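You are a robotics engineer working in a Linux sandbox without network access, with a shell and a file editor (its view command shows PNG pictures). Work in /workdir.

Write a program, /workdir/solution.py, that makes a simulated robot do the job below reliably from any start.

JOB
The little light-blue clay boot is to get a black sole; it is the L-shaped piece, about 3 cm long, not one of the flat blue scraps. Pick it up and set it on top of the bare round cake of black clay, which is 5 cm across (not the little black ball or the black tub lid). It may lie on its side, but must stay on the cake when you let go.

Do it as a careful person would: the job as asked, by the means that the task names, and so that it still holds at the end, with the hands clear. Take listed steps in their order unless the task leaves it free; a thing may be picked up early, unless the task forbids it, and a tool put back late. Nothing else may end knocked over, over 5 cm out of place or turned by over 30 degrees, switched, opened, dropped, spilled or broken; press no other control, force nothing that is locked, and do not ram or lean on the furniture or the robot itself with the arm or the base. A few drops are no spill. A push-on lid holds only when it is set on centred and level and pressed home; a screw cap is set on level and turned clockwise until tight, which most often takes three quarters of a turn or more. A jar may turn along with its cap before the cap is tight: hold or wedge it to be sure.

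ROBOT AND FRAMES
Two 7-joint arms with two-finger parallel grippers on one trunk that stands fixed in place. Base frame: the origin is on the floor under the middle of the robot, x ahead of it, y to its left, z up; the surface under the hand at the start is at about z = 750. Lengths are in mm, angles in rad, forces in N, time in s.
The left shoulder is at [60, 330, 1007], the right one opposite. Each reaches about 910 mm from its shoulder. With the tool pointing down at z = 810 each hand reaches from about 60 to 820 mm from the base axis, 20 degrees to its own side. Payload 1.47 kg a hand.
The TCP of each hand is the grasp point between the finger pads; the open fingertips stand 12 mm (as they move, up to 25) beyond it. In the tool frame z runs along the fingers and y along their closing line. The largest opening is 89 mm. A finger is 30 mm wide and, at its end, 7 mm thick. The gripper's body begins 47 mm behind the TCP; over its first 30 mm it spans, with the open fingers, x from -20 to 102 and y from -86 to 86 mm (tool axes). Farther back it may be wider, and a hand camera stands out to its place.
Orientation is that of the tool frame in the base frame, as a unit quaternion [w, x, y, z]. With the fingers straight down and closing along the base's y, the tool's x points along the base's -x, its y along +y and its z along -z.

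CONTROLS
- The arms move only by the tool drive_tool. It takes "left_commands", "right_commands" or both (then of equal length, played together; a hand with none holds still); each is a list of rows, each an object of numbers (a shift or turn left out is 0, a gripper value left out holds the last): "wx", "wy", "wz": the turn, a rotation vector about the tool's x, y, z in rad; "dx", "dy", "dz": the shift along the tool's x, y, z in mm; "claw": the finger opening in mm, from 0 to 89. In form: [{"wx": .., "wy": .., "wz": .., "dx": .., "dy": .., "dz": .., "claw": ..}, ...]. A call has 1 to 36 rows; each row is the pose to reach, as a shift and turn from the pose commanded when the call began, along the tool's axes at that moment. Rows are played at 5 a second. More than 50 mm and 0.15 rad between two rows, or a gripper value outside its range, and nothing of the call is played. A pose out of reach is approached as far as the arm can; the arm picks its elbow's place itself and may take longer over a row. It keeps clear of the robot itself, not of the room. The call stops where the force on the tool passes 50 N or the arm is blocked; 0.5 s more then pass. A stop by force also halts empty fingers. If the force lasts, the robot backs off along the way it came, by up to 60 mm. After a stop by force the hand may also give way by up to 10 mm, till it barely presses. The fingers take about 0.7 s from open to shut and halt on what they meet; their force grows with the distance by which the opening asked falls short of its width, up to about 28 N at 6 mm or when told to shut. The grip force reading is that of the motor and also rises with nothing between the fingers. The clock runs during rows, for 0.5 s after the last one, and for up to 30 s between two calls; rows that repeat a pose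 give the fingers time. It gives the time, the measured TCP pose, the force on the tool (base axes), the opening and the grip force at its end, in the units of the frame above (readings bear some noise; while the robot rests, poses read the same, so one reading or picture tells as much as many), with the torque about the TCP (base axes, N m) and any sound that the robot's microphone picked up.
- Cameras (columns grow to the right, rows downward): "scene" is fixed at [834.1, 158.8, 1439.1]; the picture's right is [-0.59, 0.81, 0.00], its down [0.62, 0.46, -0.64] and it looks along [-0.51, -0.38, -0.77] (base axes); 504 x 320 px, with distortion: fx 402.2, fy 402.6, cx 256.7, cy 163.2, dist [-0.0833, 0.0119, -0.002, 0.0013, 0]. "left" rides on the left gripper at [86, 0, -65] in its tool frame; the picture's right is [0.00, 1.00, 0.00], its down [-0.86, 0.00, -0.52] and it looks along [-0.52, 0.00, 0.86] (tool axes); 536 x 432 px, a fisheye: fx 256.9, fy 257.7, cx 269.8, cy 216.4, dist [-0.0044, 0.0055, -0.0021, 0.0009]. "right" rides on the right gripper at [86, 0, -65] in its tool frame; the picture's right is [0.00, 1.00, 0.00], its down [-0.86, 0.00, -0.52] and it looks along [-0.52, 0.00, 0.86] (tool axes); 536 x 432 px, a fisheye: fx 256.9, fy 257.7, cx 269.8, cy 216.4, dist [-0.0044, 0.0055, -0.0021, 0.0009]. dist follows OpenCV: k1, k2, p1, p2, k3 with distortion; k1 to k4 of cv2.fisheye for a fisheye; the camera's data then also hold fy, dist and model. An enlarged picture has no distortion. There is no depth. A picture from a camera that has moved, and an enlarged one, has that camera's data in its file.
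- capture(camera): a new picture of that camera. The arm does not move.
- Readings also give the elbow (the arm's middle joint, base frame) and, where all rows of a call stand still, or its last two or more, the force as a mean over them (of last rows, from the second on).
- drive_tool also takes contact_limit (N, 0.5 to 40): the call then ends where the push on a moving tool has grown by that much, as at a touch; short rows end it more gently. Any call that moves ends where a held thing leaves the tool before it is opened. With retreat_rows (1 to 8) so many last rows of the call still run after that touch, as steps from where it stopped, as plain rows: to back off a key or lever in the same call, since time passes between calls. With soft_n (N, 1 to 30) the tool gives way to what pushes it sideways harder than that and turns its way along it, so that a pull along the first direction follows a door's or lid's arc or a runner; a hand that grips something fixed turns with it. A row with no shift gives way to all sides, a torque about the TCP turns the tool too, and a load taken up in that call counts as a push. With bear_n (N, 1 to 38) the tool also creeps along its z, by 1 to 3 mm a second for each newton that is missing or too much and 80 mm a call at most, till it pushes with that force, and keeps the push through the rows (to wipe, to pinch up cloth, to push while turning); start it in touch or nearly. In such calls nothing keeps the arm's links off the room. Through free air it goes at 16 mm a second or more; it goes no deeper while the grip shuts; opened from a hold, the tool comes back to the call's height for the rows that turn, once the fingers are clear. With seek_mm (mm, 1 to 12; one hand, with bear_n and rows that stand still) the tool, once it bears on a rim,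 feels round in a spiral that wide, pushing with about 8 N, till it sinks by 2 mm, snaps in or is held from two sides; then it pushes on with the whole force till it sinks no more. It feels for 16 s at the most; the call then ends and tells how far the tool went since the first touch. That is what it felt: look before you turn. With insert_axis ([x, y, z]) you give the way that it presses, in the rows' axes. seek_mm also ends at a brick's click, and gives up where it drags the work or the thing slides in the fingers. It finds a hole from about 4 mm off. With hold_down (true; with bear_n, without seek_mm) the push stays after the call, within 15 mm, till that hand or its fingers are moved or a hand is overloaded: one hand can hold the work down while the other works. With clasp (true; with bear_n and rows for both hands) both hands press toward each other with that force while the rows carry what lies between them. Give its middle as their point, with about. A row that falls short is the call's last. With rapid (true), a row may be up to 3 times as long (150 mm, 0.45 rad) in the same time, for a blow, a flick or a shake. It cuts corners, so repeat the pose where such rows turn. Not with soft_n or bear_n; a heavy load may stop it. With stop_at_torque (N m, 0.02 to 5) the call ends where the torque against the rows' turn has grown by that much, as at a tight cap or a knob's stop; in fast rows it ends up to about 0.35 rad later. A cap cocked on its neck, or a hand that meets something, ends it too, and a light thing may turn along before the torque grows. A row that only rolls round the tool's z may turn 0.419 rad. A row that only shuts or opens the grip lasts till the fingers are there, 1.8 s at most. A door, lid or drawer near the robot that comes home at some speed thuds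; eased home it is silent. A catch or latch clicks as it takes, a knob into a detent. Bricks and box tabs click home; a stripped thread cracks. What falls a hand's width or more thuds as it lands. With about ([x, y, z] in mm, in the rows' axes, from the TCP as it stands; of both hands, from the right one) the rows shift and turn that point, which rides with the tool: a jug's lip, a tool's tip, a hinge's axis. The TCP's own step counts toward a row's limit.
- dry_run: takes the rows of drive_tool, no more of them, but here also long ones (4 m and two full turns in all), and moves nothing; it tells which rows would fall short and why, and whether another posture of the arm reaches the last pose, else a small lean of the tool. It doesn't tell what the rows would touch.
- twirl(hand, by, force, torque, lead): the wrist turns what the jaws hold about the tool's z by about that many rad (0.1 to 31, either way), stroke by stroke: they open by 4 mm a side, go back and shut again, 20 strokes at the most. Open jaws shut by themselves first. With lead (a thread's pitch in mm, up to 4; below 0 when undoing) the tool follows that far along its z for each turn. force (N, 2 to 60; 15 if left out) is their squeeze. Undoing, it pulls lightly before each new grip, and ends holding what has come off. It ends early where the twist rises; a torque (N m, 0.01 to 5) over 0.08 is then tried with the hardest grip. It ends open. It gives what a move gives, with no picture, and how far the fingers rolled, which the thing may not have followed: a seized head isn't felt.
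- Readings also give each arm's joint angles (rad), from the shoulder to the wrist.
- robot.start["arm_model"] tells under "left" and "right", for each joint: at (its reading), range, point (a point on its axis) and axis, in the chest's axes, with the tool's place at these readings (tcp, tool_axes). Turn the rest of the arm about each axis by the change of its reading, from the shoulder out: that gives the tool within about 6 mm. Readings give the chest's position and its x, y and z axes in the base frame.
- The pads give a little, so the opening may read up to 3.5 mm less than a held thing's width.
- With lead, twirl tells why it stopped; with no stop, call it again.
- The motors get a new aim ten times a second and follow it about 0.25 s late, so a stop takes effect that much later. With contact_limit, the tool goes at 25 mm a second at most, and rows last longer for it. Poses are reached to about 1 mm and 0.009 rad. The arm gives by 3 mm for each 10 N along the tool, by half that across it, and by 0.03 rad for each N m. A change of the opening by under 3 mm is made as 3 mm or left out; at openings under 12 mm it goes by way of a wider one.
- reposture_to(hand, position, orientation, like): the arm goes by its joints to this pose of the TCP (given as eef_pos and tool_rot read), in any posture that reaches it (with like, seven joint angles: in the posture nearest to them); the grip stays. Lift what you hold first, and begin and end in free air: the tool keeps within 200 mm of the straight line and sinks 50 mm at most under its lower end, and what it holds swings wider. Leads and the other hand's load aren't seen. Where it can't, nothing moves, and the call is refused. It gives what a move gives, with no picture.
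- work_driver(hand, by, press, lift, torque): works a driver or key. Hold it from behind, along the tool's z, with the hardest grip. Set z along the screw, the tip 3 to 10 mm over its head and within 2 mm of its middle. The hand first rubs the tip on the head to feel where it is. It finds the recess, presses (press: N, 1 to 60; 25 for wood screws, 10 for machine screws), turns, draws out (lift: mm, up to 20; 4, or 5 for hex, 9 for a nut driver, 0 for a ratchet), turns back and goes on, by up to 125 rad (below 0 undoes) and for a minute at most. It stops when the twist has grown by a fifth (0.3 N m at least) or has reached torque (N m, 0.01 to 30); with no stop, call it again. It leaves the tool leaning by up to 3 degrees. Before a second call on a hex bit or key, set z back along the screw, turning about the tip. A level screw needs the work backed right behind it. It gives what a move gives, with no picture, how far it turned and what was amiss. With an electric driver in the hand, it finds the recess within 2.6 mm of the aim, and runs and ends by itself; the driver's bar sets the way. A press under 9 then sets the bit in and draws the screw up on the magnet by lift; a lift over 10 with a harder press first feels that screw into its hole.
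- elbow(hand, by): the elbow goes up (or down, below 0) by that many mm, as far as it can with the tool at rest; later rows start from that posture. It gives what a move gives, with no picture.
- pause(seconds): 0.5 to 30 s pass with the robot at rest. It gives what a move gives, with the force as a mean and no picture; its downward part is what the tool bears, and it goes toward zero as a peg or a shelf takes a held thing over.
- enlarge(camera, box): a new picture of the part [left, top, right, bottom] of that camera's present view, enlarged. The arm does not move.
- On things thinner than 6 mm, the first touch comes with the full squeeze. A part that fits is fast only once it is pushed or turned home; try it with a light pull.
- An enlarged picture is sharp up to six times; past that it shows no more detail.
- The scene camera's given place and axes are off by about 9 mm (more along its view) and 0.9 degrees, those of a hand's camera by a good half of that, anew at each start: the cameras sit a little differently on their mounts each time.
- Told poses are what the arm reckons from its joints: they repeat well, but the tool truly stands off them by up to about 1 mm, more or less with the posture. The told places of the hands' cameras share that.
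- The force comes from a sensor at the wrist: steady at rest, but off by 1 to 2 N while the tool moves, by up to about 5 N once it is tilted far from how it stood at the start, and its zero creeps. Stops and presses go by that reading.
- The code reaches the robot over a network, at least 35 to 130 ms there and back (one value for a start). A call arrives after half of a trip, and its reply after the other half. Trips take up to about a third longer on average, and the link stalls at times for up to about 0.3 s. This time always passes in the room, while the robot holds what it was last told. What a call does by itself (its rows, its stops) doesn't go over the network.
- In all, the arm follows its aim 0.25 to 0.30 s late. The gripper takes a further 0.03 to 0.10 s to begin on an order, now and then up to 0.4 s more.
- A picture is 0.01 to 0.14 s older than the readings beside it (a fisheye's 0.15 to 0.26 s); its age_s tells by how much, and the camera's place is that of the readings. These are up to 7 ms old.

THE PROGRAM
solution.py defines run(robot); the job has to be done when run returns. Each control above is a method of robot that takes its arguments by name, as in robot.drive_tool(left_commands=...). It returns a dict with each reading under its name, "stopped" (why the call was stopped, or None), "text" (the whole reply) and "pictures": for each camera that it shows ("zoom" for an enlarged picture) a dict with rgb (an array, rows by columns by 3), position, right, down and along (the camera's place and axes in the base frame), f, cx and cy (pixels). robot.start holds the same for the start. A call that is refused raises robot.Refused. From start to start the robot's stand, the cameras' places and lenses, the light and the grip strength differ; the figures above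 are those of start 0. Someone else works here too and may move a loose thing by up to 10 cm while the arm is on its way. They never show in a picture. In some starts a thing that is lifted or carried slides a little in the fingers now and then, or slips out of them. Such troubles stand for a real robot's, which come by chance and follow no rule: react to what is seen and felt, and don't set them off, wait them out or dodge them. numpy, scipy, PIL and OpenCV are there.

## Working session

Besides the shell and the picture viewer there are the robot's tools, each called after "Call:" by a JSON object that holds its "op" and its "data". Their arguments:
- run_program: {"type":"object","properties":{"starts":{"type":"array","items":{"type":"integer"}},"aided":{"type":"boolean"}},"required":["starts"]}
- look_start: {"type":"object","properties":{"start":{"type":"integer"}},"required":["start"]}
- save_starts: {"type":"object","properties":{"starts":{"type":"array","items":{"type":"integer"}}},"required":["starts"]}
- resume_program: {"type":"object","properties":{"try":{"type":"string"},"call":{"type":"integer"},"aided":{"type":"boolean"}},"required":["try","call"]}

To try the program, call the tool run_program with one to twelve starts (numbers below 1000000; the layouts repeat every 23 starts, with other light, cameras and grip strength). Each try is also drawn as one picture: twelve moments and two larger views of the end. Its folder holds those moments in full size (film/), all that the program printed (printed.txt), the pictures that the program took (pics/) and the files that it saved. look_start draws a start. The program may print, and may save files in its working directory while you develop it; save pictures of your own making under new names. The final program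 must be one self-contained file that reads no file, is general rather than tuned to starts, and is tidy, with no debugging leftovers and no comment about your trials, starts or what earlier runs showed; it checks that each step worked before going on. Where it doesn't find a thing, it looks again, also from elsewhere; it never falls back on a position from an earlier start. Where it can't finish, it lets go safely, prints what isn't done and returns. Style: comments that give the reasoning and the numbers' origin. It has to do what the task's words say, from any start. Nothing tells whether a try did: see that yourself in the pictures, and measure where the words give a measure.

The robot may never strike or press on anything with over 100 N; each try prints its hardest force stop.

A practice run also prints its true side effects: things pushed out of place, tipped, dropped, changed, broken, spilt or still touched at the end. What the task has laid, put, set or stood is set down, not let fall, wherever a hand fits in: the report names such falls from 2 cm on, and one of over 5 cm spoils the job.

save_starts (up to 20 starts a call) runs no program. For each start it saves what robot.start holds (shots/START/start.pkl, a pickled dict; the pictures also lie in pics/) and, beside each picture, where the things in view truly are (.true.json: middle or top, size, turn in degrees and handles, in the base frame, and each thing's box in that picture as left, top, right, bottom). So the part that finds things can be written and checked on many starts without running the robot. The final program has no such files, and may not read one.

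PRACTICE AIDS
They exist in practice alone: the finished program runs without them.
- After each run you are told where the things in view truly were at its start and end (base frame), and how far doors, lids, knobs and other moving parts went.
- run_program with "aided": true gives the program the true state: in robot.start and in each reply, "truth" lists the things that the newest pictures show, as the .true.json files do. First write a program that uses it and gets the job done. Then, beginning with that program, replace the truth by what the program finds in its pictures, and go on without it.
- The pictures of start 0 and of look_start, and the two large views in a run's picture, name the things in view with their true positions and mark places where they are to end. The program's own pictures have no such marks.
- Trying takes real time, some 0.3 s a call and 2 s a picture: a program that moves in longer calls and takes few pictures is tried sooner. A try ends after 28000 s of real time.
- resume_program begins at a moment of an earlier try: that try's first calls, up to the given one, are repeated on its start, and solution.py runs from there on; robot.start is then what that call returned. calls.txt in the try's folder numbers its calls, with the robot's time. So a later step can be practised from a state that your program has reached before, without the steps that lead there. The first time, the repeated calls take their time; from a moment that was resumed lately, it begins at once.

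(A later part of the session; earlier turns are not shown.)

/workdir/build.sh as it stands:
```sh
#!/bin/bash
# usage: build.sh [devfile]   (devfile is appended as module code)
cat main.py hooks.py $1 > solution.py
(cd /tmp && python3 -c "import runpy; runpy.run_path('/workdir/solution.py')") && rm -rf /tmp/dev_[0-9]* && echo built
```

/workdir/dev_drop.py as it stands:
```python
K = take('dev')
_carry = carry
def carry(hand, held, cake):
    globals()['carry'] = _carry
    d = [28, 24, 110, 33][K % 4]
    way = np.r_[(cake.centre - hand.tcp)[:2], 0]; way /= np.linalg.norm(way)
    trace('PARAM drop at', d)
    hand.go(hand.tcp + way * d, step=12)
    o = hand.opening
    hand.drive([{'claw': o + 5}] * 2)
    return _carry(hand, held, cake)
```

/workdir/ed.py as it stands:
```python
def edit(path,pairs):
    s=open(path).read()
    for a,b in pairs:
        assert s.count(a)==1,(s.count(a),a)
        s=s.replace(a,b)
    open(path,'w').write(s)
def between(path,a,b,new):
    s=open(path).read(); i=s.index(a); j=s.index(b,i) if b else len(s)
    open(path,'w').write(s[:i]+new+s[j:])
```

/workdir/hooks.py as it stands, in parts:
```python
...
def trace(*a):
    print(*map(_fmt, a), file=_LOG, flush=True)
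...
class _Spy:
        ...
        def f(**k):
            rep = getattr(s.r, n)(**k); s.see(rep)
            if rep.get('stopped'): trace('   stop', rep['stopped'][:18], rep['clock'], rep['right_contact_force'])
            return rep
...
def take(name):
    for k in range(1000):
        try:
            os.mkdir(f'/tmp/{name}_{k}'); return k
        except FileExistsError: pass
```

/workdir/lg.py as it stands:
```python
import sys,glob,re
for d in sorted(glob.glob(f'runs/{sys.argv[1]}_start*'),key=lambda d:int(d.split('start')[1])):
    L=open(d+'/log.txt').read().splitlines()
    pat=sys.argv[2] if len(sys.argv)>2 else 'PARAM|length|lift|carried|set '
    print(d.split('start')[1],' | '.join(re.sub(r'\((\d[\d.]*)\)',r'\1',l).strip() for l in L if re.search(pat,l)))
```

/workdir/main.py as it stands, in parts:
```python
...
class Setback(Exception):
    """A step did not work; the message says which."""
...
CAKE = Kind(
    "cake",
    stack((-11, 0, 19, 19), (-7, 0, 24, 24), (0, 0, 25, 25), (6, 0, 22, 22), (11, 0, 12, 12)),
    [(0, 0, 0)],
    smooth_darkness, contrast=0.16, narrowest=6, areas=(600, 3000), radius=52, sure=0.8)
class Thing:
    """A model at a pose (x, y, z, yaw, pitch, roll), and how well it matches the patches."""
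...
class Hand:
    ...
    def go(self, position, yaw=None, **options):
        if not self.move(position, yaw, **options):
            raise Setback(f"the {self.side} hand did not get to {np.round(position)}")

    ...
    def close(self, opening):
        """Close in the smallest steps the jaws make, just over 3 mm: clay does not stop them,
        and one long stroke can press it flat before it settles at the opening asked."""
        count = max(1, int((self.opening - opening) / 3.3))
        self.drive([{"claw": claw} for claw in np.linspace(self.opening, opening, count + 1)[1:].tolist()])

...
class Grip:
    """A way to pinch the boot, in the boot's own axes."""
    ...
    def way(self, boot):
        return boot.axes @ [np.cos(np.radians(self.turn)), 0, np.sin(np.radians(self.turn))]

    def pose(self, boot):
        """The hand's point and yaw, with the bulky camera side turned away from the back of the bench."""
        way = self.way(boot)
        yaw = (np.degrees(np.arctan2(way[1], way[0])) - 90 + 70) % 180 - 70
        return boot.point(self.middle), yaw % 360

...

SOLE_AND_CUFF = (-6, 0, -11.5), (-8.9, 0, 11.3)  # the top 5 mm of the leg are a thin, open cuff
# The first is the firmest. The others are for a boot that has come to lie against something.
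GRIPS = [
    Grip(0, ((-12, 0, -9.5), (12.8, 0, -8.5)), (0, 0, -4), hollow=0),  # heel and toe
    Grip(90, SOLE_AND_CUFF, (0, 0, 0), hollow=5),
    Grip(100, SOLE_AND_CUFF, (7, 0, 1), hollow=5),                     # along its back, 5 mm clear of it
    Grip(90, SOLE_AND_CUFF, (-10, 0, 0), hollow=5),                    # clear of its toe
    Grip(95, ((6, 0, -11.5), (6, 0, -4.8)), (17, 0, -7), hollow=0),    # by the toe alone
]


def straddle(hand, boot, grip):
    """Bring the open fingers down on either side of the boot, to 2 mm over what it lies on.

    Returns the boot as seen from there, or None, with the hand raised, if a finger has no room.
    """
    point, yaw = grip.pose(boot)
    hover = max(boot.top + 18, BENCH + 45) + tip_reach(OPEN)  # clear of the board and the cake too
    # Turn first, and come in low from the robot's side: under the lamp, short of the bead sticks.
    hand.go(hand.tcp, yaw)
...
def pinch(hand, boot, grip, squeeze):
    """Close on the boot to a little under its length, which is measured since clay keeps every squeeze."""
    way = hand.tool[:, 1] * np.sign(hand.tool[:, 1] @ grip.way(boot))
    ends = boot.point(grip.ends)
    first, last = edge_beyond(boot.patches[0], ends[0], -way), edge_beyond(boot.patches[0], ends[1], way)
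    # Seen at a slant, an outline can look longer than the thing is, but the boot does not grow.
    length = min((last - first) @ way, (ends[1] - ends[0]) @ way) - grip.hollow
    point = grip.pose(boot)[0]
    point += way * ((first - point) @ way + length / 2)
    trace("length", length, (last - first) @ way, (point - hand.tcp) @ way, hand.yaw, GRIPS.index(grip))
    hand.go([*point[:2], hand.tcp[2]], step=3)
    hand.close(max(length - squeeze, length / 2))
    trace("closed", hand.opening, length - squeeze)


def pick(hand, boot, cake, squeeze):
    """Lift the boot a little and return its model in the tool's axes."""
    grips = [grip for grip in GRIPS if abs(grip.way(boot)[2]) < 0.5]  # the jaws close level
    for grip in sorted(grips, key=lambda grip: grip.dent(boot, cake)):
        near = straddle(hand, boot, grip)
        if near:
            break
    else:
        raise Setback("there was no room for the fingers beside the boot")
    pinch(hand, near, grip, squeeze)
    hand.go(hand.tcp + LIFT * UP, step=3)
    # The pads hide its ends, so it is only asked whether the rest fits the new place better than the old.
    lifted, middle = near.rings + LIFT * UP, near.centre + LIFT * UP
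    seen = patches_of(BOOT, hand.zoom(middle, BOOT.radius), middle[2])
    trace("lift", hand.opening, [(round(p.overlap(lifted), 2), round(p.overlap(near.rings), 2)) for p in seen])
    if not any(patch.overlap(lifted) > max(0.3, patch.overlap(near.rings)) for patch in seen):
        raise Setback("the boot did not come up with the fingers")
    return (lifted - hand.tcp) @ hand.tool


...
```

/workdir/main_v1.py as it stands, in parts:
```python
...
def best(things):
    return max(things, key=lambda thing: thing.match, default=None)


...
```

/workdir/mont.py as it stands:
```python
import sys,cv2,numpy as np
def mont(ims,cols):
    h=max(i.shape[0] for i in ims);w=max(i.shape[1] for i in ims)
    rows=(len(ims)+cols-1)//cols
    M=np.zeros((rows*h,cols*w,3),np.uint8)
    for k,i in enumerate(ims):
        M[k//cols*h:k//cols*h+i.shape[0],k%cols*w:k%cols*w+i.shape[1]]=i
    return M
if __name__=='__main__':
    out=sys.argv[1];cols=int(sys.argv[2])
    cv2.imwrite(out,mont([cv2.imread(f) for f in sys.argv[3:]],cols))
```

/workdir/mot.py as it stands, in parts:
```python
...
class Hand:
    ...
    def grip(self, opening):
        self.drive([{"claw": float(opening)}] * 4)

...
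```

Call:
{"op": "run_program", "data": {"starts": [38,39,2], "aided": true}}

```text
start 38: the program ran to its end; ended at 129 s after 72 calls; force stops 0; side effects: none; picture: runs/022_start38/film.png
truly, at the start (base frame, mm): smooth clay boot middle [663.0, -189.0, 783.0]; black clay lump middle [530.0, -160.0, 764.0]; blue clay ball middle [515.0, 35.0, 769.0]; white work tile middle [545.0, 60.0, 753.0], turned -88.0 degrees; pink clay ball middle [580.0, 95.0, 768.0]; black clay ball middle [588.0, 25.0, 765.0]; clear clay roller middle [545.0, 163.0, 762.0], turned -89.0 degrees; lamp head middle [702.0, -390.0, 1115.0], turned to 15.0 degrees (shut 0.0, open 30.0); green modelling tool middle [533.0, -328.0, 756.0], turned 37.0 degrees; pointed clay offcut middle [535.0, -229.0, 755.0]; blue clay tub lid middle [695.0, 35.0, 792.0], turned -98.0 degrees; steel detail rod middle [594.0, -370.0, 756.0], turned 36.0 degrees; clear rolling paddle middle [515.0, 245.0, 767.0], turned -94.0 degrees; big clay offcut middle [602.0, -327.0, 755.0]; blue clay tub middle [695.0, 35.0, 772.0], turned -98.0 degrees; grey craft mat middle [615.0, -299.0, 751.0], turned -90.0 degrees
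truly, at the end (base frame, mm): smooth clay boot middle [627.0, -158.0, 763.0]; black clay lump middle [530.0, -160.0, 764.0]; pointed clay offcut middle [535.0, -229.0, 755.0]; pink clay bead middle [720.0, -156.0, 837.0], turned -108.0 degrees; beige clay bead middle [735.0, -112.0, 837.0], turned -108.0 degrees; oval clay offcut middle [648.0, -236.0, 755.0]; pink bead stick middle [721.0, -157.0, 796.0], turned -108.0 degrees; clay trimming middle [505.0, -294.0, 754.0], turned -90.0 degrees; clay trimming middle [624.0, -292.0, 754.0], turned -90.0 degrees; grey craft mat middle [615.0, -299.0, 751.0], turned -90.0 degrees; clay trimming middle [600.0, -309.0, 753.0], turned -90.0 degrees; beige bead stick middle [736.0, -111.0, 796.0], turned -108.0 degrees; clay trimming middle [652.0, -282.0, 754.0], turned -90.0 degrees; wooden drying board middle [718.0, -144.0, 765.0], turned -108.0 degrees; green modelling tool middle [533.0, -328.0, 756.0], turned 37.0 degrees; big clay offcut middle [602.0, -327.0, 755.0]
truly, parts that move: lamp head turns from 0 (shut) to 30 (open) degrees: 15 at the start, 15 to 15 on the way, 15 at the end; tablet next key slides from 0 (shut) to 1 (open) mm: -0 at the start, -0 to -0 on the way, -0 at the end; tablet back key slides from 0 (shut) to 1 (open) mm: -0 at the start, -0 to -0 on the way, -0 at the end; tablet holder turns from 0 (shut) to -45 (open) degrees: 0.1 at the start, 0.1 to 0.1 on the way, 0.1 at the end
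Setback: the boot did not come up with the fingers.
Setback: the boot did not come up with the fingers.
Not done: the boot was not seen lying on the cake.

start 39: the program ran to its end; ended at 125 s after 73 calls; force stops 0; side effects: none; picture: runs/022_start39/film.png
truly, at the start (base frame, mm): smooth clay boot middle [663.0, -239.0, 783.0]; black clay lump middle [530.0, -210.0, 764.0]; blue clay ball middle [515.0, -15.0, 769.0]; black clay ball middle [588.0, -25.0, 765.0]; white work tile middle [545.0, 10.0, 753.0], turned -88.0 degrees; pink clay ball middle [580.0, 45.0, 768.0]; blue clay tub lid middle [695.0, -15.0, 792.0], turned -98.0 degrees; clear clay roller middle [545.0, 113.0, 762.0], turned -89.0 degrees; blue clay tub middle [695.0, -15.0, 772.0], turned -98.0 degrees; white clay tub lid middle [700.0, 90.0, 792.0], turned -90.0 degrees; green modelling tool middle [533.0, -378.0, 756.0], turned 37.0 degrees; beige clay bead middle [736.0, -162.0, 837.0], turned -108.0 degrees; lamp head middle [702.0, -440.0, 1115.0], turned to 15.0 degrees (shut 0.0, open 30.0); white clay tub middle [700.0, 90.0, 772.0], turned -90.0 degrees; clear rolling paddle middle [515.0, 195.0, 767.0], turned -94.0 degrees; pink clay bead middle [720.0, -208.0, 837.0], turned -108.0 degrees
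truly, at the end (base frame, mm): smooth clay boot middle [663.0, -241.0, 783.0]; black clay lump middle [530.0, -210.0, 764.0]; pink clay bead middle [723.0, -207.0, 837.0], turned -109.0 degrees; beige clay bead middle [734.0, -161.0, 837.0], turned -108.0 degrees; pointed clay offcut middle [535.0, -279.0, 755.0]; pink bead stick middle [722.0, -208.0, 796.0], turned -109.0 degrees; black clay ball middle [588.0, -25.0, 765.0]; blue clay ball middle [515.0, -15.0, 769.0]; beige bead stick middle [736.0, -161.0, 796.0], turned -108.0 degrees; oval clay offcut middle [648.0, -286.0, 755.0]; wooden drying board middle [718.0, -194.0, 765.0], turned -108.0 degrees; blue clay tub lid middle [695.0, -15.0, 792.0], turned -98.0 degrees; white work tile middle [545.0, 10.0, 753.0], turned -88.0 degrees; clay trimming middle [505.0, -344.0, 754.0], turned -90.0 degrees; clay trimming middle [624.0, -341.0, 754.0], turned -90.0 degrees; clay trimming middle [502.0, -355.0, 753.0], turned -90.0 degrees
truly, parts that move: lamp head turns from 0 (shut) to 30 (open) degrees: 15 at the start, 15 to 15 on the way, 15 at the end; tablet next key slides from 0 (shut) to 1 (open) mm: -0 at the start, -0 to -0 on the way, -0 at the end; tablet back key slides from 0 (shut) to 1 (open) mm: -0 at the start, -0 to -0 on the way, -0 at the end; tablet power key slides from 0 (shut) to 1 (open) mm: -0 at the start, -0 to -0 on the way, -0 at the end
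Setback: the boot did not come up with the fingers.
Setback: the boot did not come up with the fingers.
Not done: the boot was not seen lying on the cake.

start 2: the program ran to its end; ended at 123 s after 73 calls; force stops 0; side effects: none; picture: runs/022_start2/film.png
truly, at the start (base frame, mm): smooth clay boot middle [663.0, -189.0, 783.0]; black clay lump middle [530.0, -160.0, 764.0]; lamp head middle [702.0, -390.0, 1115.0], turned to 15.0 degrees (shut 0.0, open 30.0); tablet next key middle [607.0, -568.0, 852.0], slid to -0.0 (shut 0.0, open 1.0); tablet back key middle [595.0, -556.0, 827.0], slid to -0.0 (shut 0.0, open 1.0); white tablet middle [658.0, -494.0, 818.0], turned -136.0 degrees; tablet holder middle [661.0, -497.0, 817.0], turned to 0.1 degrees (shut 0.0, open -45.0); tablet power key middle [577.0, -537.0, 787.0], slid to -0.0 (shut 0.0, open 1.0); steel detail rod middle [594.0, -370.0, 756.0], turned 36.0 degrees; green modelling tool middle [533.0, -328.0, 756.0], turned 37.0 degrees; pink tablet case middle [627.0, -462.0, 756.0], turned -136.0 degrees; big clay offcut middle [602.0, -327.0, 755.0]; tablet case stand middle [674.0, -511.0, 794.0], turned to 0.0 degrees (shut 0.0, open -40.0); grey craft mat middle [615.0, -299.0, 751.0], turned -90.0 degrees; bead bowl middle [490.0, -590.0, 767.0], turned -90.0 degrees; blue clay ball middle [515.0, 35.0, 769.0]
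truly, at the end (base frame, mm): smooth clay boot middle [661.0, -191.0, 784.0]; black clay lump middle [530.0, -160.0, 764.0]; pointed clay offcut middle [535.0, -229.0, 755.0]; pink clay bead middle [720.0, -156.0, 837.0], turned -108.0 degrees; beige clay bead middle [735.0, -111.0, 837.0], turned -108.0 degrees; oval clay offcut middle [648.0, -236.0, 755.0]; pink bead stick middle [721.0, -157.0, 796.0], turned -108.0 degrees; clay trimming middle [505.0, -294.0, 754.0], turned -90.0 degrees; clay trimming middle [624.0, -292.0, 754.0], turned -90.0 degrees; grey craft mat middle [615.0, -299.0, 751.0], turned -90.0 degrees; clay trimming middle [600.0, -309.0, 753.0], turned -90.0 degrees; beige bead stick middle [736.0, -111.0, 796.0], turned -108.0 degrees; green modelling tool middle [533.0, -328.0, 756.0], turned 37.0 degrees; wooden drying board middle [718.0, -144.0, 765.0], turned -108.0 degrees; big clay offcut middle [602.0, -327.0, 755.0]; black clay ball middle [588.0, 25.0, 765.0]
truly, parts that move: lamp head turns from 0 (shut) to 30 (open) degrees: 15 at the start, 15 to 15 on the way, 15 at the end; tablet next key slides from 0 (shut) to 1 (open) mm: -0 at the start, -0 to -0 on the way, -0 at the end; tablet back key slides from 0 (shut) to 1 (open) mm: -0 at the start, -0 to -0 on the way, -0 at the end; tablet holder turns from 0 (shut) to -45 (open) degrees: 0.1 at the start, 0.1 to 0.1 on the way, 0.1 at the end; tablet power key slides from 0 (shut) to 1 (open) mm: -0 at the start, -0 to -0 on the way, -0 at the end; tablet case stand turns from 0 (shut) to -40 (open) degrees: 0 at the start, 0 to 0 on the way, 0 at the end
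Setback: the boot did not come up with the fingers.
Setback: the boot did not come up with the fingers.
Not done: the boot was not seen lying on the cake.
```

```bash
cd /workdir && python3 lg.py 022 'PARAM|length|closed|lift|TRUTH smooth' | sed 's/smooth clay //g; s/ends=.*middle=/mid=/' | cut -c1-600; python3 - <<'E'
import glob,cv2
from mont import mont
ims=[]
for r in ('022_start38','022_start39','022_start2'):
    fs=sorted(glob.glob(f'runs/{r}/pics/*_zoom.png'))
    n=len(fs)
    fs=[f for f in fs if 20<int(f.split('/')[-1][:3])<66]
    pick=fs[:4]+fs[-4:]
    ims+=[cv2.putText(cv2.resize(cv2.imread(f),(200,200),interpolation=cv2.INTER_AREA),f.split('/')[-1][:3],(3,14),0,.5,(0,255,255),1) for f in pick]
cv2.imwrite('v/a.png',mont(ims,8))
E
```

```text
2 PARAM [Grip(turn=95, mid=(17, 0, -7), hollow=0)] | TRUTH boot [663.0, -189.0, 783.0] 789.00 | TRUTH boot [664.0, -189.0, 783.0] 789.00 | length 6.68 7.98 0.23 342.75 0 | closed 5.20 4.88 | TRUTH boot [664.0, -190.0, 796.0] 802.00 | lift 4.90 [(0.0, 0.0)] | TRUTH boot [662.0, -191.0, 783.0] 790.00 | length 6.70 7.50 0.09 340.08 0 | TRUTH boot [662.0, -192.0, 783.0] 791.00 | closed 3.80 4.60 | TRUTH boot [663.0, -193.0, 795.0] 803.00 | lift 3.80 [(0.0, 0.0)] | TRUTH boot [661.0, -191.0, 784.0] 791.00
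38 PARAM [Grip(turn=95, mid=(17, 0, -7), hollow=0)] | TRUTH boot [663.0, -189.0, 783.0] 789.00 | length 6.69 8.49 -0.50 338.91 0 | TRUTH boot [664.0, -190.0, 783.0] 790.00 | closed 5.10 4.89 | TRUTH boot [664.0, -190.0, 795.0] 803.00 | lift 4.30 [(0.0, 0.0)] | TRUTH boot [660.0, -187.0, 784.0] 791.00 | length 6.66 7.36 0.83 315.69 0 | closed 4.70 4.56 | TRUTH boot [660.0, -188.0, 795.0] 803.00 | lift 4.70 [(0.15, 0.07), (0.0, 0.0)] | TRUTH boot [627.0, -158.0, 763.0] 779.00
39 PARAM [Grip(turn=100, mid=(7, 0, 1), hollow=5)] | TRUTH boot [663.0, -239.0, 783.0] 789.00 | length 17.91 25.11 -2.54 329.26 0 | TRUTH boot [665.0, -239.0, 783.0] 789.00 | closed 16.40 16.11 | TRUTH boot [666.0, -240.0, 783.0] 789.00 | lift 16.40 [(0.0, 0.0), (0.19, 0.38)] | length 17.94 25.04 -2.13 302.00 0 | TRUTH boot [668.0, -241.0, 783.0] 789.00 | closed 16.10 15.84 | TRUTH boot [667.0, -242.0, 788.0] 797.00 | lift 16.10 [(0.0, 0.0), (0.24, 0.36)] | TRUTH boot [663.0, -241.0, 783.0] 789.00
```

View /workdir/v/a.png

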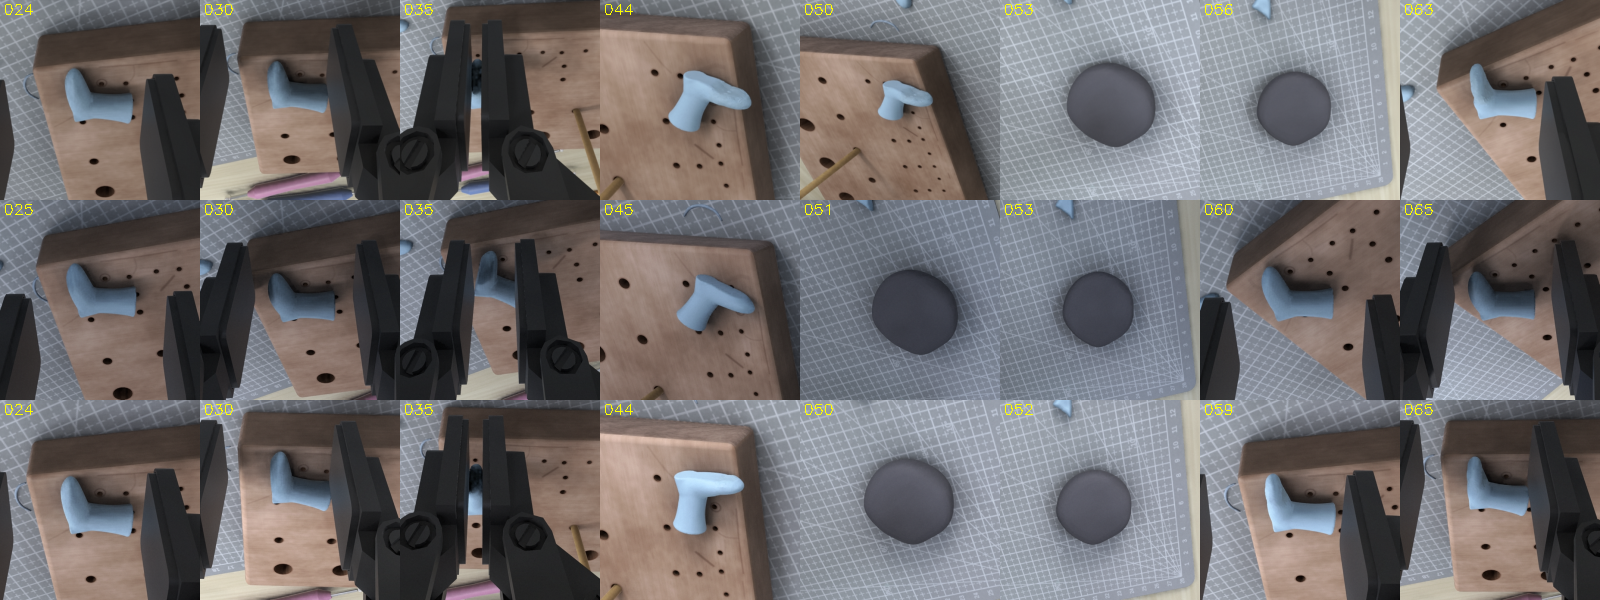

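```bash
cd /workdir && python3 - <<'E'
from ed import edit, between
between('main.py','SOLE_AND_CUFF = ','def straddle','''SOLE_AND_CUFF = (-6, 0, -11.5), (-8.9, 0, 11.3)  # the top 5 mm of the leg are a thin, open cuff
# Heel and toe hold best. The other grips are for a boot that has come to lie close to something.
GRIPS = [Grip(0, ((-12, 0, -9.5), (12.8, 0, -8.5)), (0, 0, -4), hollow=0),
         Grip(95, SOLE_AND_CUFF, (0, 0, 0), hollow=5),
         Grip(90, SOLE_AND_CUFF, (-10, 0, 0), hollow=5)]
# This one needs no room behind the boot, but the fingers hide it, so it is not used for carrying.
BY_THE_TOE = Grip(95, ((6, 0, -11.5), (6, 0, -4.8)), (17, 0, -7), hollow=0)


''')
edit('main.py',[('''    def pose(self, boot):
''','''    def is_level(self, boot):
        return abs(self.way(boot)[2]) < 0.5  # within 30 degrees

    def pose(self, boot):
'''),
(", GRIPS.index(grip))",", grip.middle)"),
("hand.close(max(length - squeeze, length / 2))","hand.close(max(length - squeeze, 4.0))  # never quite shut, which would cut the clay"),
('''def pick(hand, boot, cake, squeeze):
''','''def draw_clear(hand, boot):
    """Slide a boot that lies against something 30 mm away by its toe: room for a finger at the heel."""
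    near = BY_THE_TOE.is_level(boot) and straddle(hand, boot, BY_THE_TOE)
    if near:
        pinch(hand, near, BY_THE_TOE, 1.2)
        hand.go(hand.tcp + np.r_[30 * near.axes[:2, 0], 1], step=3, contact_limit=3)


def pick(hand, boot, cake, squeeze):
'''),
('''    grips = [grip for grip in GRIPS if abs(grip.way(boot)[2]) < 0.5]  # the jaws close level
''','''    grips = [grip for grip in GRIPS if grip.is_level(boot)]
'''),
('''    else:
        raise Setback("there was no room''','''    else:
        draw_clear(hand, boot)
        raise Setback("there was no room''')])
E
sed -i 's/\[28, 24, 110, 33\]/[33, 24, 110, 28]/' dev_drop.py; ./build.sh dev_drop.py
```

```text
built
```

Call:
{"op": "run_program", "data": {"starts": [34,35,36,37], "aided": true}}

```text
start 34: the program ran to its end; ended at 374 s after 312 calls; force stops 0; side effects: none; picture: runs/023_start34/film.png
truly, at the start (base frame, mm): smooth clay boot middle [663.0, -189.0, 783.0]; black clay lump middle [530.0, -160.0, 764.0]; tablet next key middle [607.0, -568.0, 852.0], slid to -0.0 (shut 0.0, open 1.0); tablet back key middle [595.0, -556.0, 827.0], slid to -0.0 (shut 0.0, open 1.0); tablet power key middle [577.0, -537.0, 787.0], slid to -0.0 (shut 0.0, open 1.0); white tablet middle [658.0, -494.0, 818.0], turned -136.0 degrees; tablet holder middle [661.0, -497.0, 817.0], turned to 0.1 degrees (shut 0.0, open -45.0); lamp head middle [702.0, -390.0, 1115.0], turned to 15.0 degrees (shut 0.0, open 30.0); steel detail rod middle [594.0, -370.0, 756.0], turned 36.0 degrees; bead bowl middle [490.0, -590.0, 767.0], turned -90.0 degrees; green modelling tool middle [533.0, -328.0, 756.0], turned 37.0 degrees; pink tablet case middle [627.0, -462.0, 756.0], turned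 -136.0 degrees; tablet case stand middle [674.0, -511.0, 794.0], turned to 0.0 degrees (shut 0.0, open -40.0); big clay offcut middle [602.0, -327.0, 755.0]; grey craft mat middle [615.0, -299.0, 751.0], turned -90.0 degrees; blue clay ball middle [515.0, 35.0, 769.0]
truly, at the end (base frame, mm): smooth clay boot middle [573.0, -180.0, 759.0]; black clay lump middle [527.0, -159.0, 763.0]; pointed clay offcut middle [535.0, -229.0, 755.0]; clay trimming middle [505.0, -294.0, 754.0], turned -90.0 degrees; green modelling tool middle [533.0, -328.0, 756.0], turned 37.0 degrees; oval clay offcut middle [648.0, -236.0, 755.0]; clay trimming middle [600.0, -309.0, 753.0], turned -90.0 degrees; blue clay ball middle [515.0, 35.0, 769.0]; grey craft mat middle [615.0, -299.0, 751.0], turned -90.0 degrees; clay trimming middle [624.0, -292.0, 754.0], turned -90.0 degrees; pink clay bead middle [720.0, -157.0, 837.0], turned -108.0 degrees; big clay offcut middle [602.0, -327.0, 755.0]; black clay ball middle [588.0, 25.0, 765.0]; pink bead stick middle [721.0, -157.0, 796.0], turned -108.0 degrees; beige clay bead middle [735.0, -112.0, 837.0], turned -108.0 degrees; offcut tub lid middle [510.0, 355.0, 792.0], turned -82.0 degrees
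truly, parts that move: tablet next key slides from 0 (shut) to 1 (open) mm: -0 at the start, -0 to -0 on the way, -0 at the end; tablet back key slides from 0 (shut) to 1 (open) mm: -0 at the start, -0 to -0 on the way, -0 at the end; tablet power key slides from 0 (shut) to 1 (open) mm: -0 at the start, -0 to -0 on the way, -0 at the end; tablet holder turns from 0 (shut) to -45 (open) degrees: 0.1 at the start, 0.1 to 0.1 on the way, 0.1 at the end; lamp head turns from 0 (shut) to 30 (open) degrees: 15 at the start, 15 to 15 on the way, 15 at the end; tablet case stand turns from 0 (shut) to -40 (open) degrees: 0 at the start, 0 to 0 on the way, 0 at the end
Setback: the boot slipped out of the fingers.
Setback: the boot did not come up with the fingers.
Setback: the boot did not come up with the fingers.
Setback: there was no room for the fingers beside the boot.
Setback: there was no room for the fingers beside the boot.
Setback: there was no room for the fingers beside the boot.
Not done: the boot was not seen lying on the cake.

start 35: the program ran to its end; ended at 230 s after 133 calls; force stops 0; side effects: none; picture: runs/023_start35/film.png
truly, at the start (base frame, mm): smooth clay boot middle [663.0, -239.0, 783.0]; black clay lump middle [530.0, -210.0, 764.0]; blue clay ball middle [515.0, -15.0, 769.0]; white work tile middle [545.0, 10.0, 753.0], turned -88.0 degrees; pink clay ball middle [580.0, 45.0, 768.0]; black clay ball middle [588.0, -25.0, 765.0]; clear clay roller middle [545.0, 113.0, 762.0], turned -89.0 degrees; lamp head middle [702.0, -440.0, 1115.0], turned to 15.0 degrees (shut 0.0, open 30.0); tablet next key middle [607.0, -618.0, 852.0], slid to -0.0 (shut 0.0, open 1.0); clear rolling paddle middle [515.0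, 195.0, 767.0], turned -94.0 degrees; blue clay tub lid middle [695.0, -15.0, 792.0], turned -98.0 degrees; tablet back key middle [595.0, -606.0, 827.0], slid to -0.0 (shut 0.0, open 1.0); white clay tub lid middle [700.0, 90.0, 792.0], turned -90.0 degrees; blue clay tub middle [695.0, -15.0, 772.0], turned -98.0 degrees; tablet power key middle [577.0, -587.0, 787.0], slid to -0.0 (shut 0.0, open 1.0); white tablet middle [658.0, -544.0, 818.0], turned -136.0 degrees
truly, at the end (base frame, mm): smooth clay boot middle [529.0, -210.0, 780.0]; black clay lump middle [530.0, -210.0, 764.0]; pink clay bead middle [720.0, -206.0, 837.0], turned -108.0 degrees; beige clay bead middle [735.0, -162.0, 837.0], turned -108.0 degrees; pointed clay offcut middle [535.0, -279.0, 755.0]; pink bead stick middle [721.0, -207.0, 796.0], turned -108.0 degrees; black clay ball middle [588.0, -25.0, 765.0]; beige bead stick middle [736.0, -161.0, 796.0], turned -108.0 degrees; blue clay ball middle [515.0, -15.0, 769.0]; oval clay offcut middle [648.0, -286.0, 755.0]; wooden drying board middle [718.0, -194.0, 765.0], turned -108.0 degrees; blue clay tub lid middle [695.0, -15.0, 792.0], turned -98.0 degrees; clay trimming middle [505.0, -344.0, 754.0], turned -90.0 degrees; white work tile middle [545.0, 10.0, 753.0], turned -88.0 degrees; clay trimming middle [624.0, -342.0, 754.0], turned -90.0 degrees; clay trimming middle [652.0, -332.0, 754.0], turned -90.0 degrees
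truly, parts that move: lamp head turns from 0 (shut) to 30 (open) degrees: 15 at the start, 15 to 15 on the way, 15 at the end; tablet next key slides from 0 (shut) to 1 (open) mm: -0 at the start, -0 to -0 on the way, -0 at the end; tablet back key slides from 0 (shut) to 1 (open) mm: -0 at the start, -0 to -0 on the way, -0 at the end; tablet power key slides from 0 (shut) to 1 (open) mm: -0 at the start, -0 to -0 on the way, -0 at the end; tablet holder turns from 0 (shut) to -45 (open) degrees: 0.1 at the start, 0.1 to 0.1 on the way, 0.1 at the end
Setback: the boot slipped out of the fingers.
Setback: there was no room for the fingers beside the boot.
Done: the boot lies on the cake.

start 36: the program ran to its end; ended at 602 s after 315 calls; force stops 0; side effects: none; picture: runs/023_start36/film.png
truly, at the start (base frame, mm): smooth clay boot middle [663.0, -189.0, 783.0]; black clay lump middle [530.0, -160.0, 764.0]; blue clay ball middle [515.0, 35.0, 769.0]; white work tile middle [545.0, 60.0, 753.0], turned -88.0 degrees; pink clay ball middle [580.0, 95.0, 768.0]; black clay ball middle [588.0, 25.0, 765.0]; clear clay roller middle [545.0, 163.0, 762.0], turned -89.0 degrees; lamp head middle [702.0, -390.0, 1115.0], turned to 15.0 degrees (shut 0.0, open 30.0); clear rolling paddle middle [515.0, 245.0, 767.0], turned -94.0 degrees; blue clay tub lid middle [695.0, 35.0, 792.0], turned -98.0 degrees; white clay tub lid middle [700.0, 140.0, 792.0], turned -90.0 degrees; blue clay tub middle [695.0, 35.0, 772.0], turned -98.0 degrees; tablet next key middle [607.0, -568.0, 852.0], slid to -0.0 (shut 0.0, open 1.0); green modelling tool middle [533.0, -328.0, 756.0], turned 37.0 degrees; white clay tub middle [700.0, 140.0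, 772.0], turned -90.0 degrees; tablet back key middle [595.0, -556.0, 827.0], slid to -0.0 (shut 0.0, open 1.0)
truly, at the end (base frame, mm): smooth clay boot middle [640.0, -183.0, 759.0]; black clay lump middle [530.0, -160.0, 764.0]; pointed clay offcut middle [535.0, -229.0, 755.0]; pink clay bead middle [720.0, -156.0, 837.0], turned -108.0 degrees; beige clay bead middle [734.0, -112.0, 837.0], turned -108.0 degrees; oval clay offcut middle [648.0, -236.0, 755.0]; pink bead stick middle [721.0, -157.0, 796.0], turned -108.0 degrees; clay trimming middle [505.0, -294.0, 754.0], turned -90.0 degrees; clay trimming middle [624.0, -292.0, 754.0], turned -90.0 degrees; grey craft mat middle [615.0, -299.0, 751.0], turned -90.0 degrees; clay trimming middle [600.0, -309.0, 753.0], turned -90.0 degrees; beige bead stick middle [736.0, -111.0, 796.0], turned -108.0 degrees; clay trimming middle [652.0, -282.0, 754.0], turned -90.0 degrees; wooden drying board middle [718.0, -144.0, 765.0], turned -108.0 degrees; green modelling tool middle [533.0, -328.0, 756.0], turned 37.0 degrees; big clay offcut middle [602.0, -327.0, 755.0]
truly, parts that move: lamp head turns from 0 (shut) to 30 (open) degrees: 15 at the start, 15 to 15 on the way, 15 at the end; tablet next key slides from 0 (shut) to 1 (open) mm: -0 at the start, -0 to -0 on the way, -0 at the end; tablet back key slides from 0 (shut) to 1 (open) mm: -0 at the start, -0 to -0 on the way, -0 at the end; kitchen scale tare button slides from 0 (shut) to 2 (open) mm: -0 at the start, -0 to -0 on the way, -0 at the end; tablet power key slides from 0 (shut) to 1 (open) mm: -0 at the start, -0 to -0 on the way, -0 at the end; tablet holder turns from 0 (shut) to -45 (open) degrees: 0.1 at the start, 0.1 to 0.1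 on the way, 0.1 at the end
Setback: the boot slipped out of the fingers.
Setback: there was no room for the fingers beside the boot.
Setback: there was no room for the fingers beside the boot.
Setback: there was no room for the fingers beside the boot.
Setback: there was no room for the fingers beside the boot.
Setback: there was no room for the fingers beside the boot.
Not done: the boot was not seen lying on the cake.

start 37: the program ran to its end; ended at 253 s after 170 calls; force stops 0; side effects: none; picture: runs/023_start37/film.png
truly, at the start (base frame, mm): smooth clay boot middle [663.0, -239.0, 783.0]; black clay lump middle [530.0, -210.0, 764.0]; blue clay ball middle [515.0, -15.0, 769.0]; clear clay roller middle [545.0, 113.0, 762.0], turned -89.0 degrees; pink clay ball middle [580.0, 45.0, 768.0]; white work tile middle [545.0, 10.0, 753.0], turned -88.0 degrees; black clay ball middle [588.0, -25.0, 765.0]; lamp head middle [702.0, -440.0, 1115.0], turned to 15.0 degrees (shut 0.0, open 30.0); clear rolling paddle middle [515.0, 195.0, 767.0], turned -94.0 degrees; green modelling tool middle [533.0, -378.0, 756.0], turned 37.0 degrees; tablet next key middle [607.0, -618.0, 852.0], slid to -0.0 (shut 0.0, open 1.0); tablet back key middle [595.0, -606.0, 827.0], slid to -0.0 (shut 0.0, open 1.0); steel detail rod middle [594.0, -420.0, 756.0], turned 36.0 degrees; tablet power key middle [577.0, -587.0, 787.0], slid to -0.0 (shut 0.0, open 1.0); white tablet middle [658.0, -544.0, 818.0], turned -136.0 degrees; tablet holder middle [661.0, -547.0, 817.0], turned to 0.1 degrees (shut 0.0, open -45.0)
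truly, at the end (base frame, mm): smooth clay boot middle [639.0, -241.0, 761.0]; black clay lump middle [530.0, -210.0, 764.0]; pink clay bead middle [719.0, -206.0, 837.0], turned -108.0 degrees; beige clay bead middle [735.0, -161.0, 837.0], turned -108.0 degrees; pointed clay offcut middle [535.0, -279.0, 755.0]; pink bead stick middle [721.0, -207.0, 796.0], turned -108.0 degrees; black clay ball middle [588.0, -25.0, 765.0]; beige bead stick middle [736.0, -161.0, 796.0], turned -108.0 degrees; blue clay ball middle [515.0, -15.0, 769.0]; oval clay offcut middle [648.0, -286.0, 755.0]; wooden drying board middle [718.0, -194.0, 765.0], turned -108.0 degrees; blue clay tub lid middle [695.0, -15.0, 792.0], turned -98.0 degrees; clay trimming middle [505.0, -344.0, 754.0], turned -90.0 degrees; white work tile middle [545.0, 10.0, 753.0], turned -88.0 degrees; clay trimming middle [624.0, -342.0, 754.0], turned -90.0 degrees; clay trimming middle [652.0, -332.0, 754.0], turned -90.0 degrees
truly, parts that move: lamp head turns from 0 (shut) to 30 (open) degrees: 15 at the start, 15 to 15 on the way, 15 at the end; tablet next key slides from 0 (shut) to 1 (open) mm: -0 at the start, -0 to -0 on the way, -0 at the end; tablet back key slides from 0 (shut) to 1 (open) mm: -0 at the start, -0 to -0 on the way, -0 at the end; tablet power key slides from 0 (shut) to 1 (open) mm: -0 at the start, -0 to -0 on the way, -0 at the end; tablet holder turns from 0 (shut) to -45 (open) degrees: 0.1 at the start, 0.1 to 0.1 on the way, 0.1 at the end
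Setback: the boot slipped out of the fingers.
Setback: there was no room for the fingers beside the boot.
Setback: there was no room for the fingers beside the boot.
Setback: there was no room for the fingers beside the boot.
Setback: there was no room for the fingers beside the boot.
Setback: there was no room for the fingers beside the boot.
Not done: the boot was not seen lying on the cake.
```

```bash
cd /workdir && for s in 34 36 37; do echo "== $s"; sed -n '/PARAM/,$p' runs/023_start$s/log.txt | grep -v 'spot\|stereo cake\|carried\|cake cake\|stop' | sed 's/smooth clay //; s/ boot//; s/ bot=.*//; s/   TRUTH/T/' | cut -c1-80 | awk 'NR<=24' | paste -sd'|' ; done; python3 - <<'E'
import glob,cv2
from mont import mont
ims=[]
for r in ('023_start34','023_start36','023_start37'):
    fs=sorted(glob.glob(f'runs/{r}/pics/*_zoom.png'))
    fs=[f for f in fs if 41<int(f.split('/')[-1][:3])]
    pick=fs[:1]+fs[4:11]
    ims+=[cv2.putText(cv2.resize(cv2.imread(f),(200,200),interpolation=cv2.INTER_AREA),f.split('/')[-1][:3],(3,14),0,.5,(0,255,255),1) for f in pick]
cv2.imwrite('v/a.png',mont(ims,8))
E
```

```text
== 34
PARAM drop at 110|T [556.0, -166.0, 795.0] 801.00|T [576.0, -180.0, 758.0] 764.00|stereo [580.6, -176.6, 757.6, 318.2, 0.2, -91.2] m=0.923|hover [582.7, -178.2, 757.6, 317.7, -11.7, -86.2] m=0.928|touch True 753.54 750.80|straddle [580.4, -177.2, 760.4, 319.1, -6.6, -87.9] m=0.929|length 17.95 23.75 -2.84 323.78 (0, 0, 0)|T [576.0, -179.0, 759.0] 764.00|closed 15.90 15.85|T [575.0, -179.0, 759.0] 764.00|lift 15.90 [((0.19), (0.55))]|stereo [580.1, -176.9, 757.2, 36.2, 16.4, 73.2] m=0.793|stereo [604.5, -326.3, 753.7, 15.6, 11.4, -4.3] m=0.753|stereo|stereo|stereo|stereo [602.8, -329.7, 757.0, 331.7, 9.9, 7.4] m=0.754|stereo [577.1, -180.7, 760.2, 315.6, 11.1, -15.3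] m=0.762|hover [582.2, -178.2, 757.2, 49.8, -18.2, 97.9] m=0.779|touch True 753.46 747.19|straddle [576.2, -171.3, 765.9, 17.0, -1.1, -11.9] m=0.723|length 17.21 17.21 -0.60 319.87 (0, 0, -4)|T [576.0, -178.0, 759.0] 764.00
== 36
PARAM drop at 33|T [631.0, -183.0, 795.0] 801.00|T [639.0, -186.0, 758.0] 764.00|stereo [636.7, -180.3, 760.4, 180.7, 3.1, 91.0] m=0.934|hover [637.2, -181.3, 760.4, 178.9, -1.4, 92.1] m=0.906|touch True 778.06 754.03|hover [635.4, -179.4, 760.4, 184.2, 1.9, 85.8] m=0.939|touch True 777.66 754.40|hover [635.8, -179.7, 760.4, 183.9, 2.4, 84.9] m=0.940|touch True 778.16 754.26|hover [635.2, -179.8, 760.4, 184.7, 2.4, 87.0] m=0.937|touch True 752.96 754.58|straddle [636.2, -179.9, 758.8, 179.2, 5.5, 95.5] m=0.925|length 6.67 8.47 -0.84 359.77 (17, 0, -7)|T [640.0, -183.0, 759.0] 769.00|closed 4.30 5.47|stereo [634.8, -179.0, 761.8, 191.6, 4.3, 101.0] m=0.883|hover [634.2, -180.4, 761.8, 181.2, -1.0, 93.8] m=0.839|touch True 778.14 755.06|hover [634.1, -178.8, 761.8, 191.6, -0.2, 100.3] m=0.872|touch True 778.14 754.00|hover [634.4, -178.8, 761.8, 191.4, -0.8, 101.0] m=0.871|touch True 778.34 753.77|hover [633.3, -179.2, 761.8, 191.5, 3.5, 100.9] m=0.885
== 37
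PARAM drop at 24|T [640.0, -234.0, 795.0] 801.00|T [639.0, -241.0, 761.0] 772.00|stereo [635.2, -242.4, 763.0, 170.9, 9.3, -45.8] m=0.896|hover [635.2, -243.8, 763.0, 248.9, -26.0, 109.0] m=0.851|touch True 777.77 750.30|stereo [635.6, -242.4, 761.7, 172.7, 11.8, -46.4] m=0.906|hover [635.2, -243.2, 761.7, 249.2, -23.0, 112.5] m=0.848|touch True 777.87 748.82|stereo [635.2, -242.1, 762.3, 170.8, 9.9, -47.1] m=0.907|hover [635.6, -243.4, 762.3, 250.2, -24.4, 110.2] m=0.848|touch True 777.57 749.61|stereo [634.2, -242.5, 763.8, 176.1, 13.0, -49.4] m=0.894|hover [634.6, -244.4, 763.8, 246.9, -23.3, 112.2] m=0.846|touch True 777.77 750.97|stereo [634.4, -242.5, 764.1, 172.5, 10.6, -47.5] m=0.910|hover [635.2, -244.6, 764.1, 248.5, -24.5, 110.5] m=0.850|touch True 777.87 751.36|stereo [635.9, -242.3, 761.4, 170.6, 9.3, -47.1] m=0.906
```

View /workdir/v/a.png

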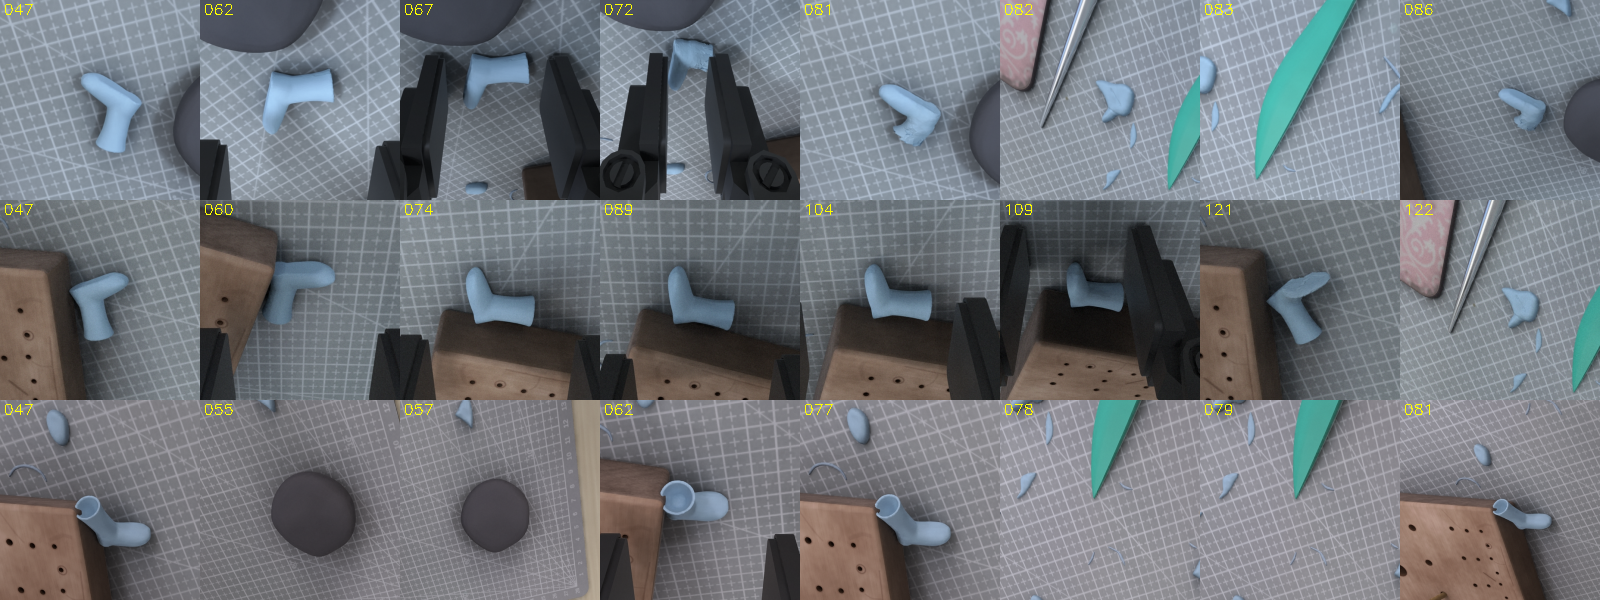

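```bash
cd /workdir && python3 - <<'E'
from ed import edit
edit('main.py',[("Grip(95, SOLE_AND_CUFF, (0, 0, 0), hollow=5)","Grip(92, SOLE_AND_CUFF, (-2, 0, 0), hollow=5)")])
E
cat > dev_move.py <<'E'
K = take('dev')
_carry = carry
SHIFT = [(-90, 0), (-10, -95), (20, 35), (60, -60)][K % 4]
TURN = [45, 120, 200, 255][K % 4]
def carry2(hand, held, cake):
    globals()['carry'] = _carry
    trace('PARAM cake seems at', SHIFT)
    return _carry(hand, held, Thing(CAKE, cake.pose + [*SHIFT, 0, 0, 0, 0]))
def carry(hand, held, cake):
    globals()['carry'] = carry2
    trace('PARAM boot turned by', TURN)
    hand.go([560, cake.centre[1] - 10, hand.tcp[2] + 10], step=12)
    hand.go(hand.tcp, hand.yaw + TURN)
    hand.go([597, cake.centre[1] - 35, hand.tcp[2] - 20], step=12)
    raise Setback('dev')
E
./build.sh dev_move.py
```

```text
built
```

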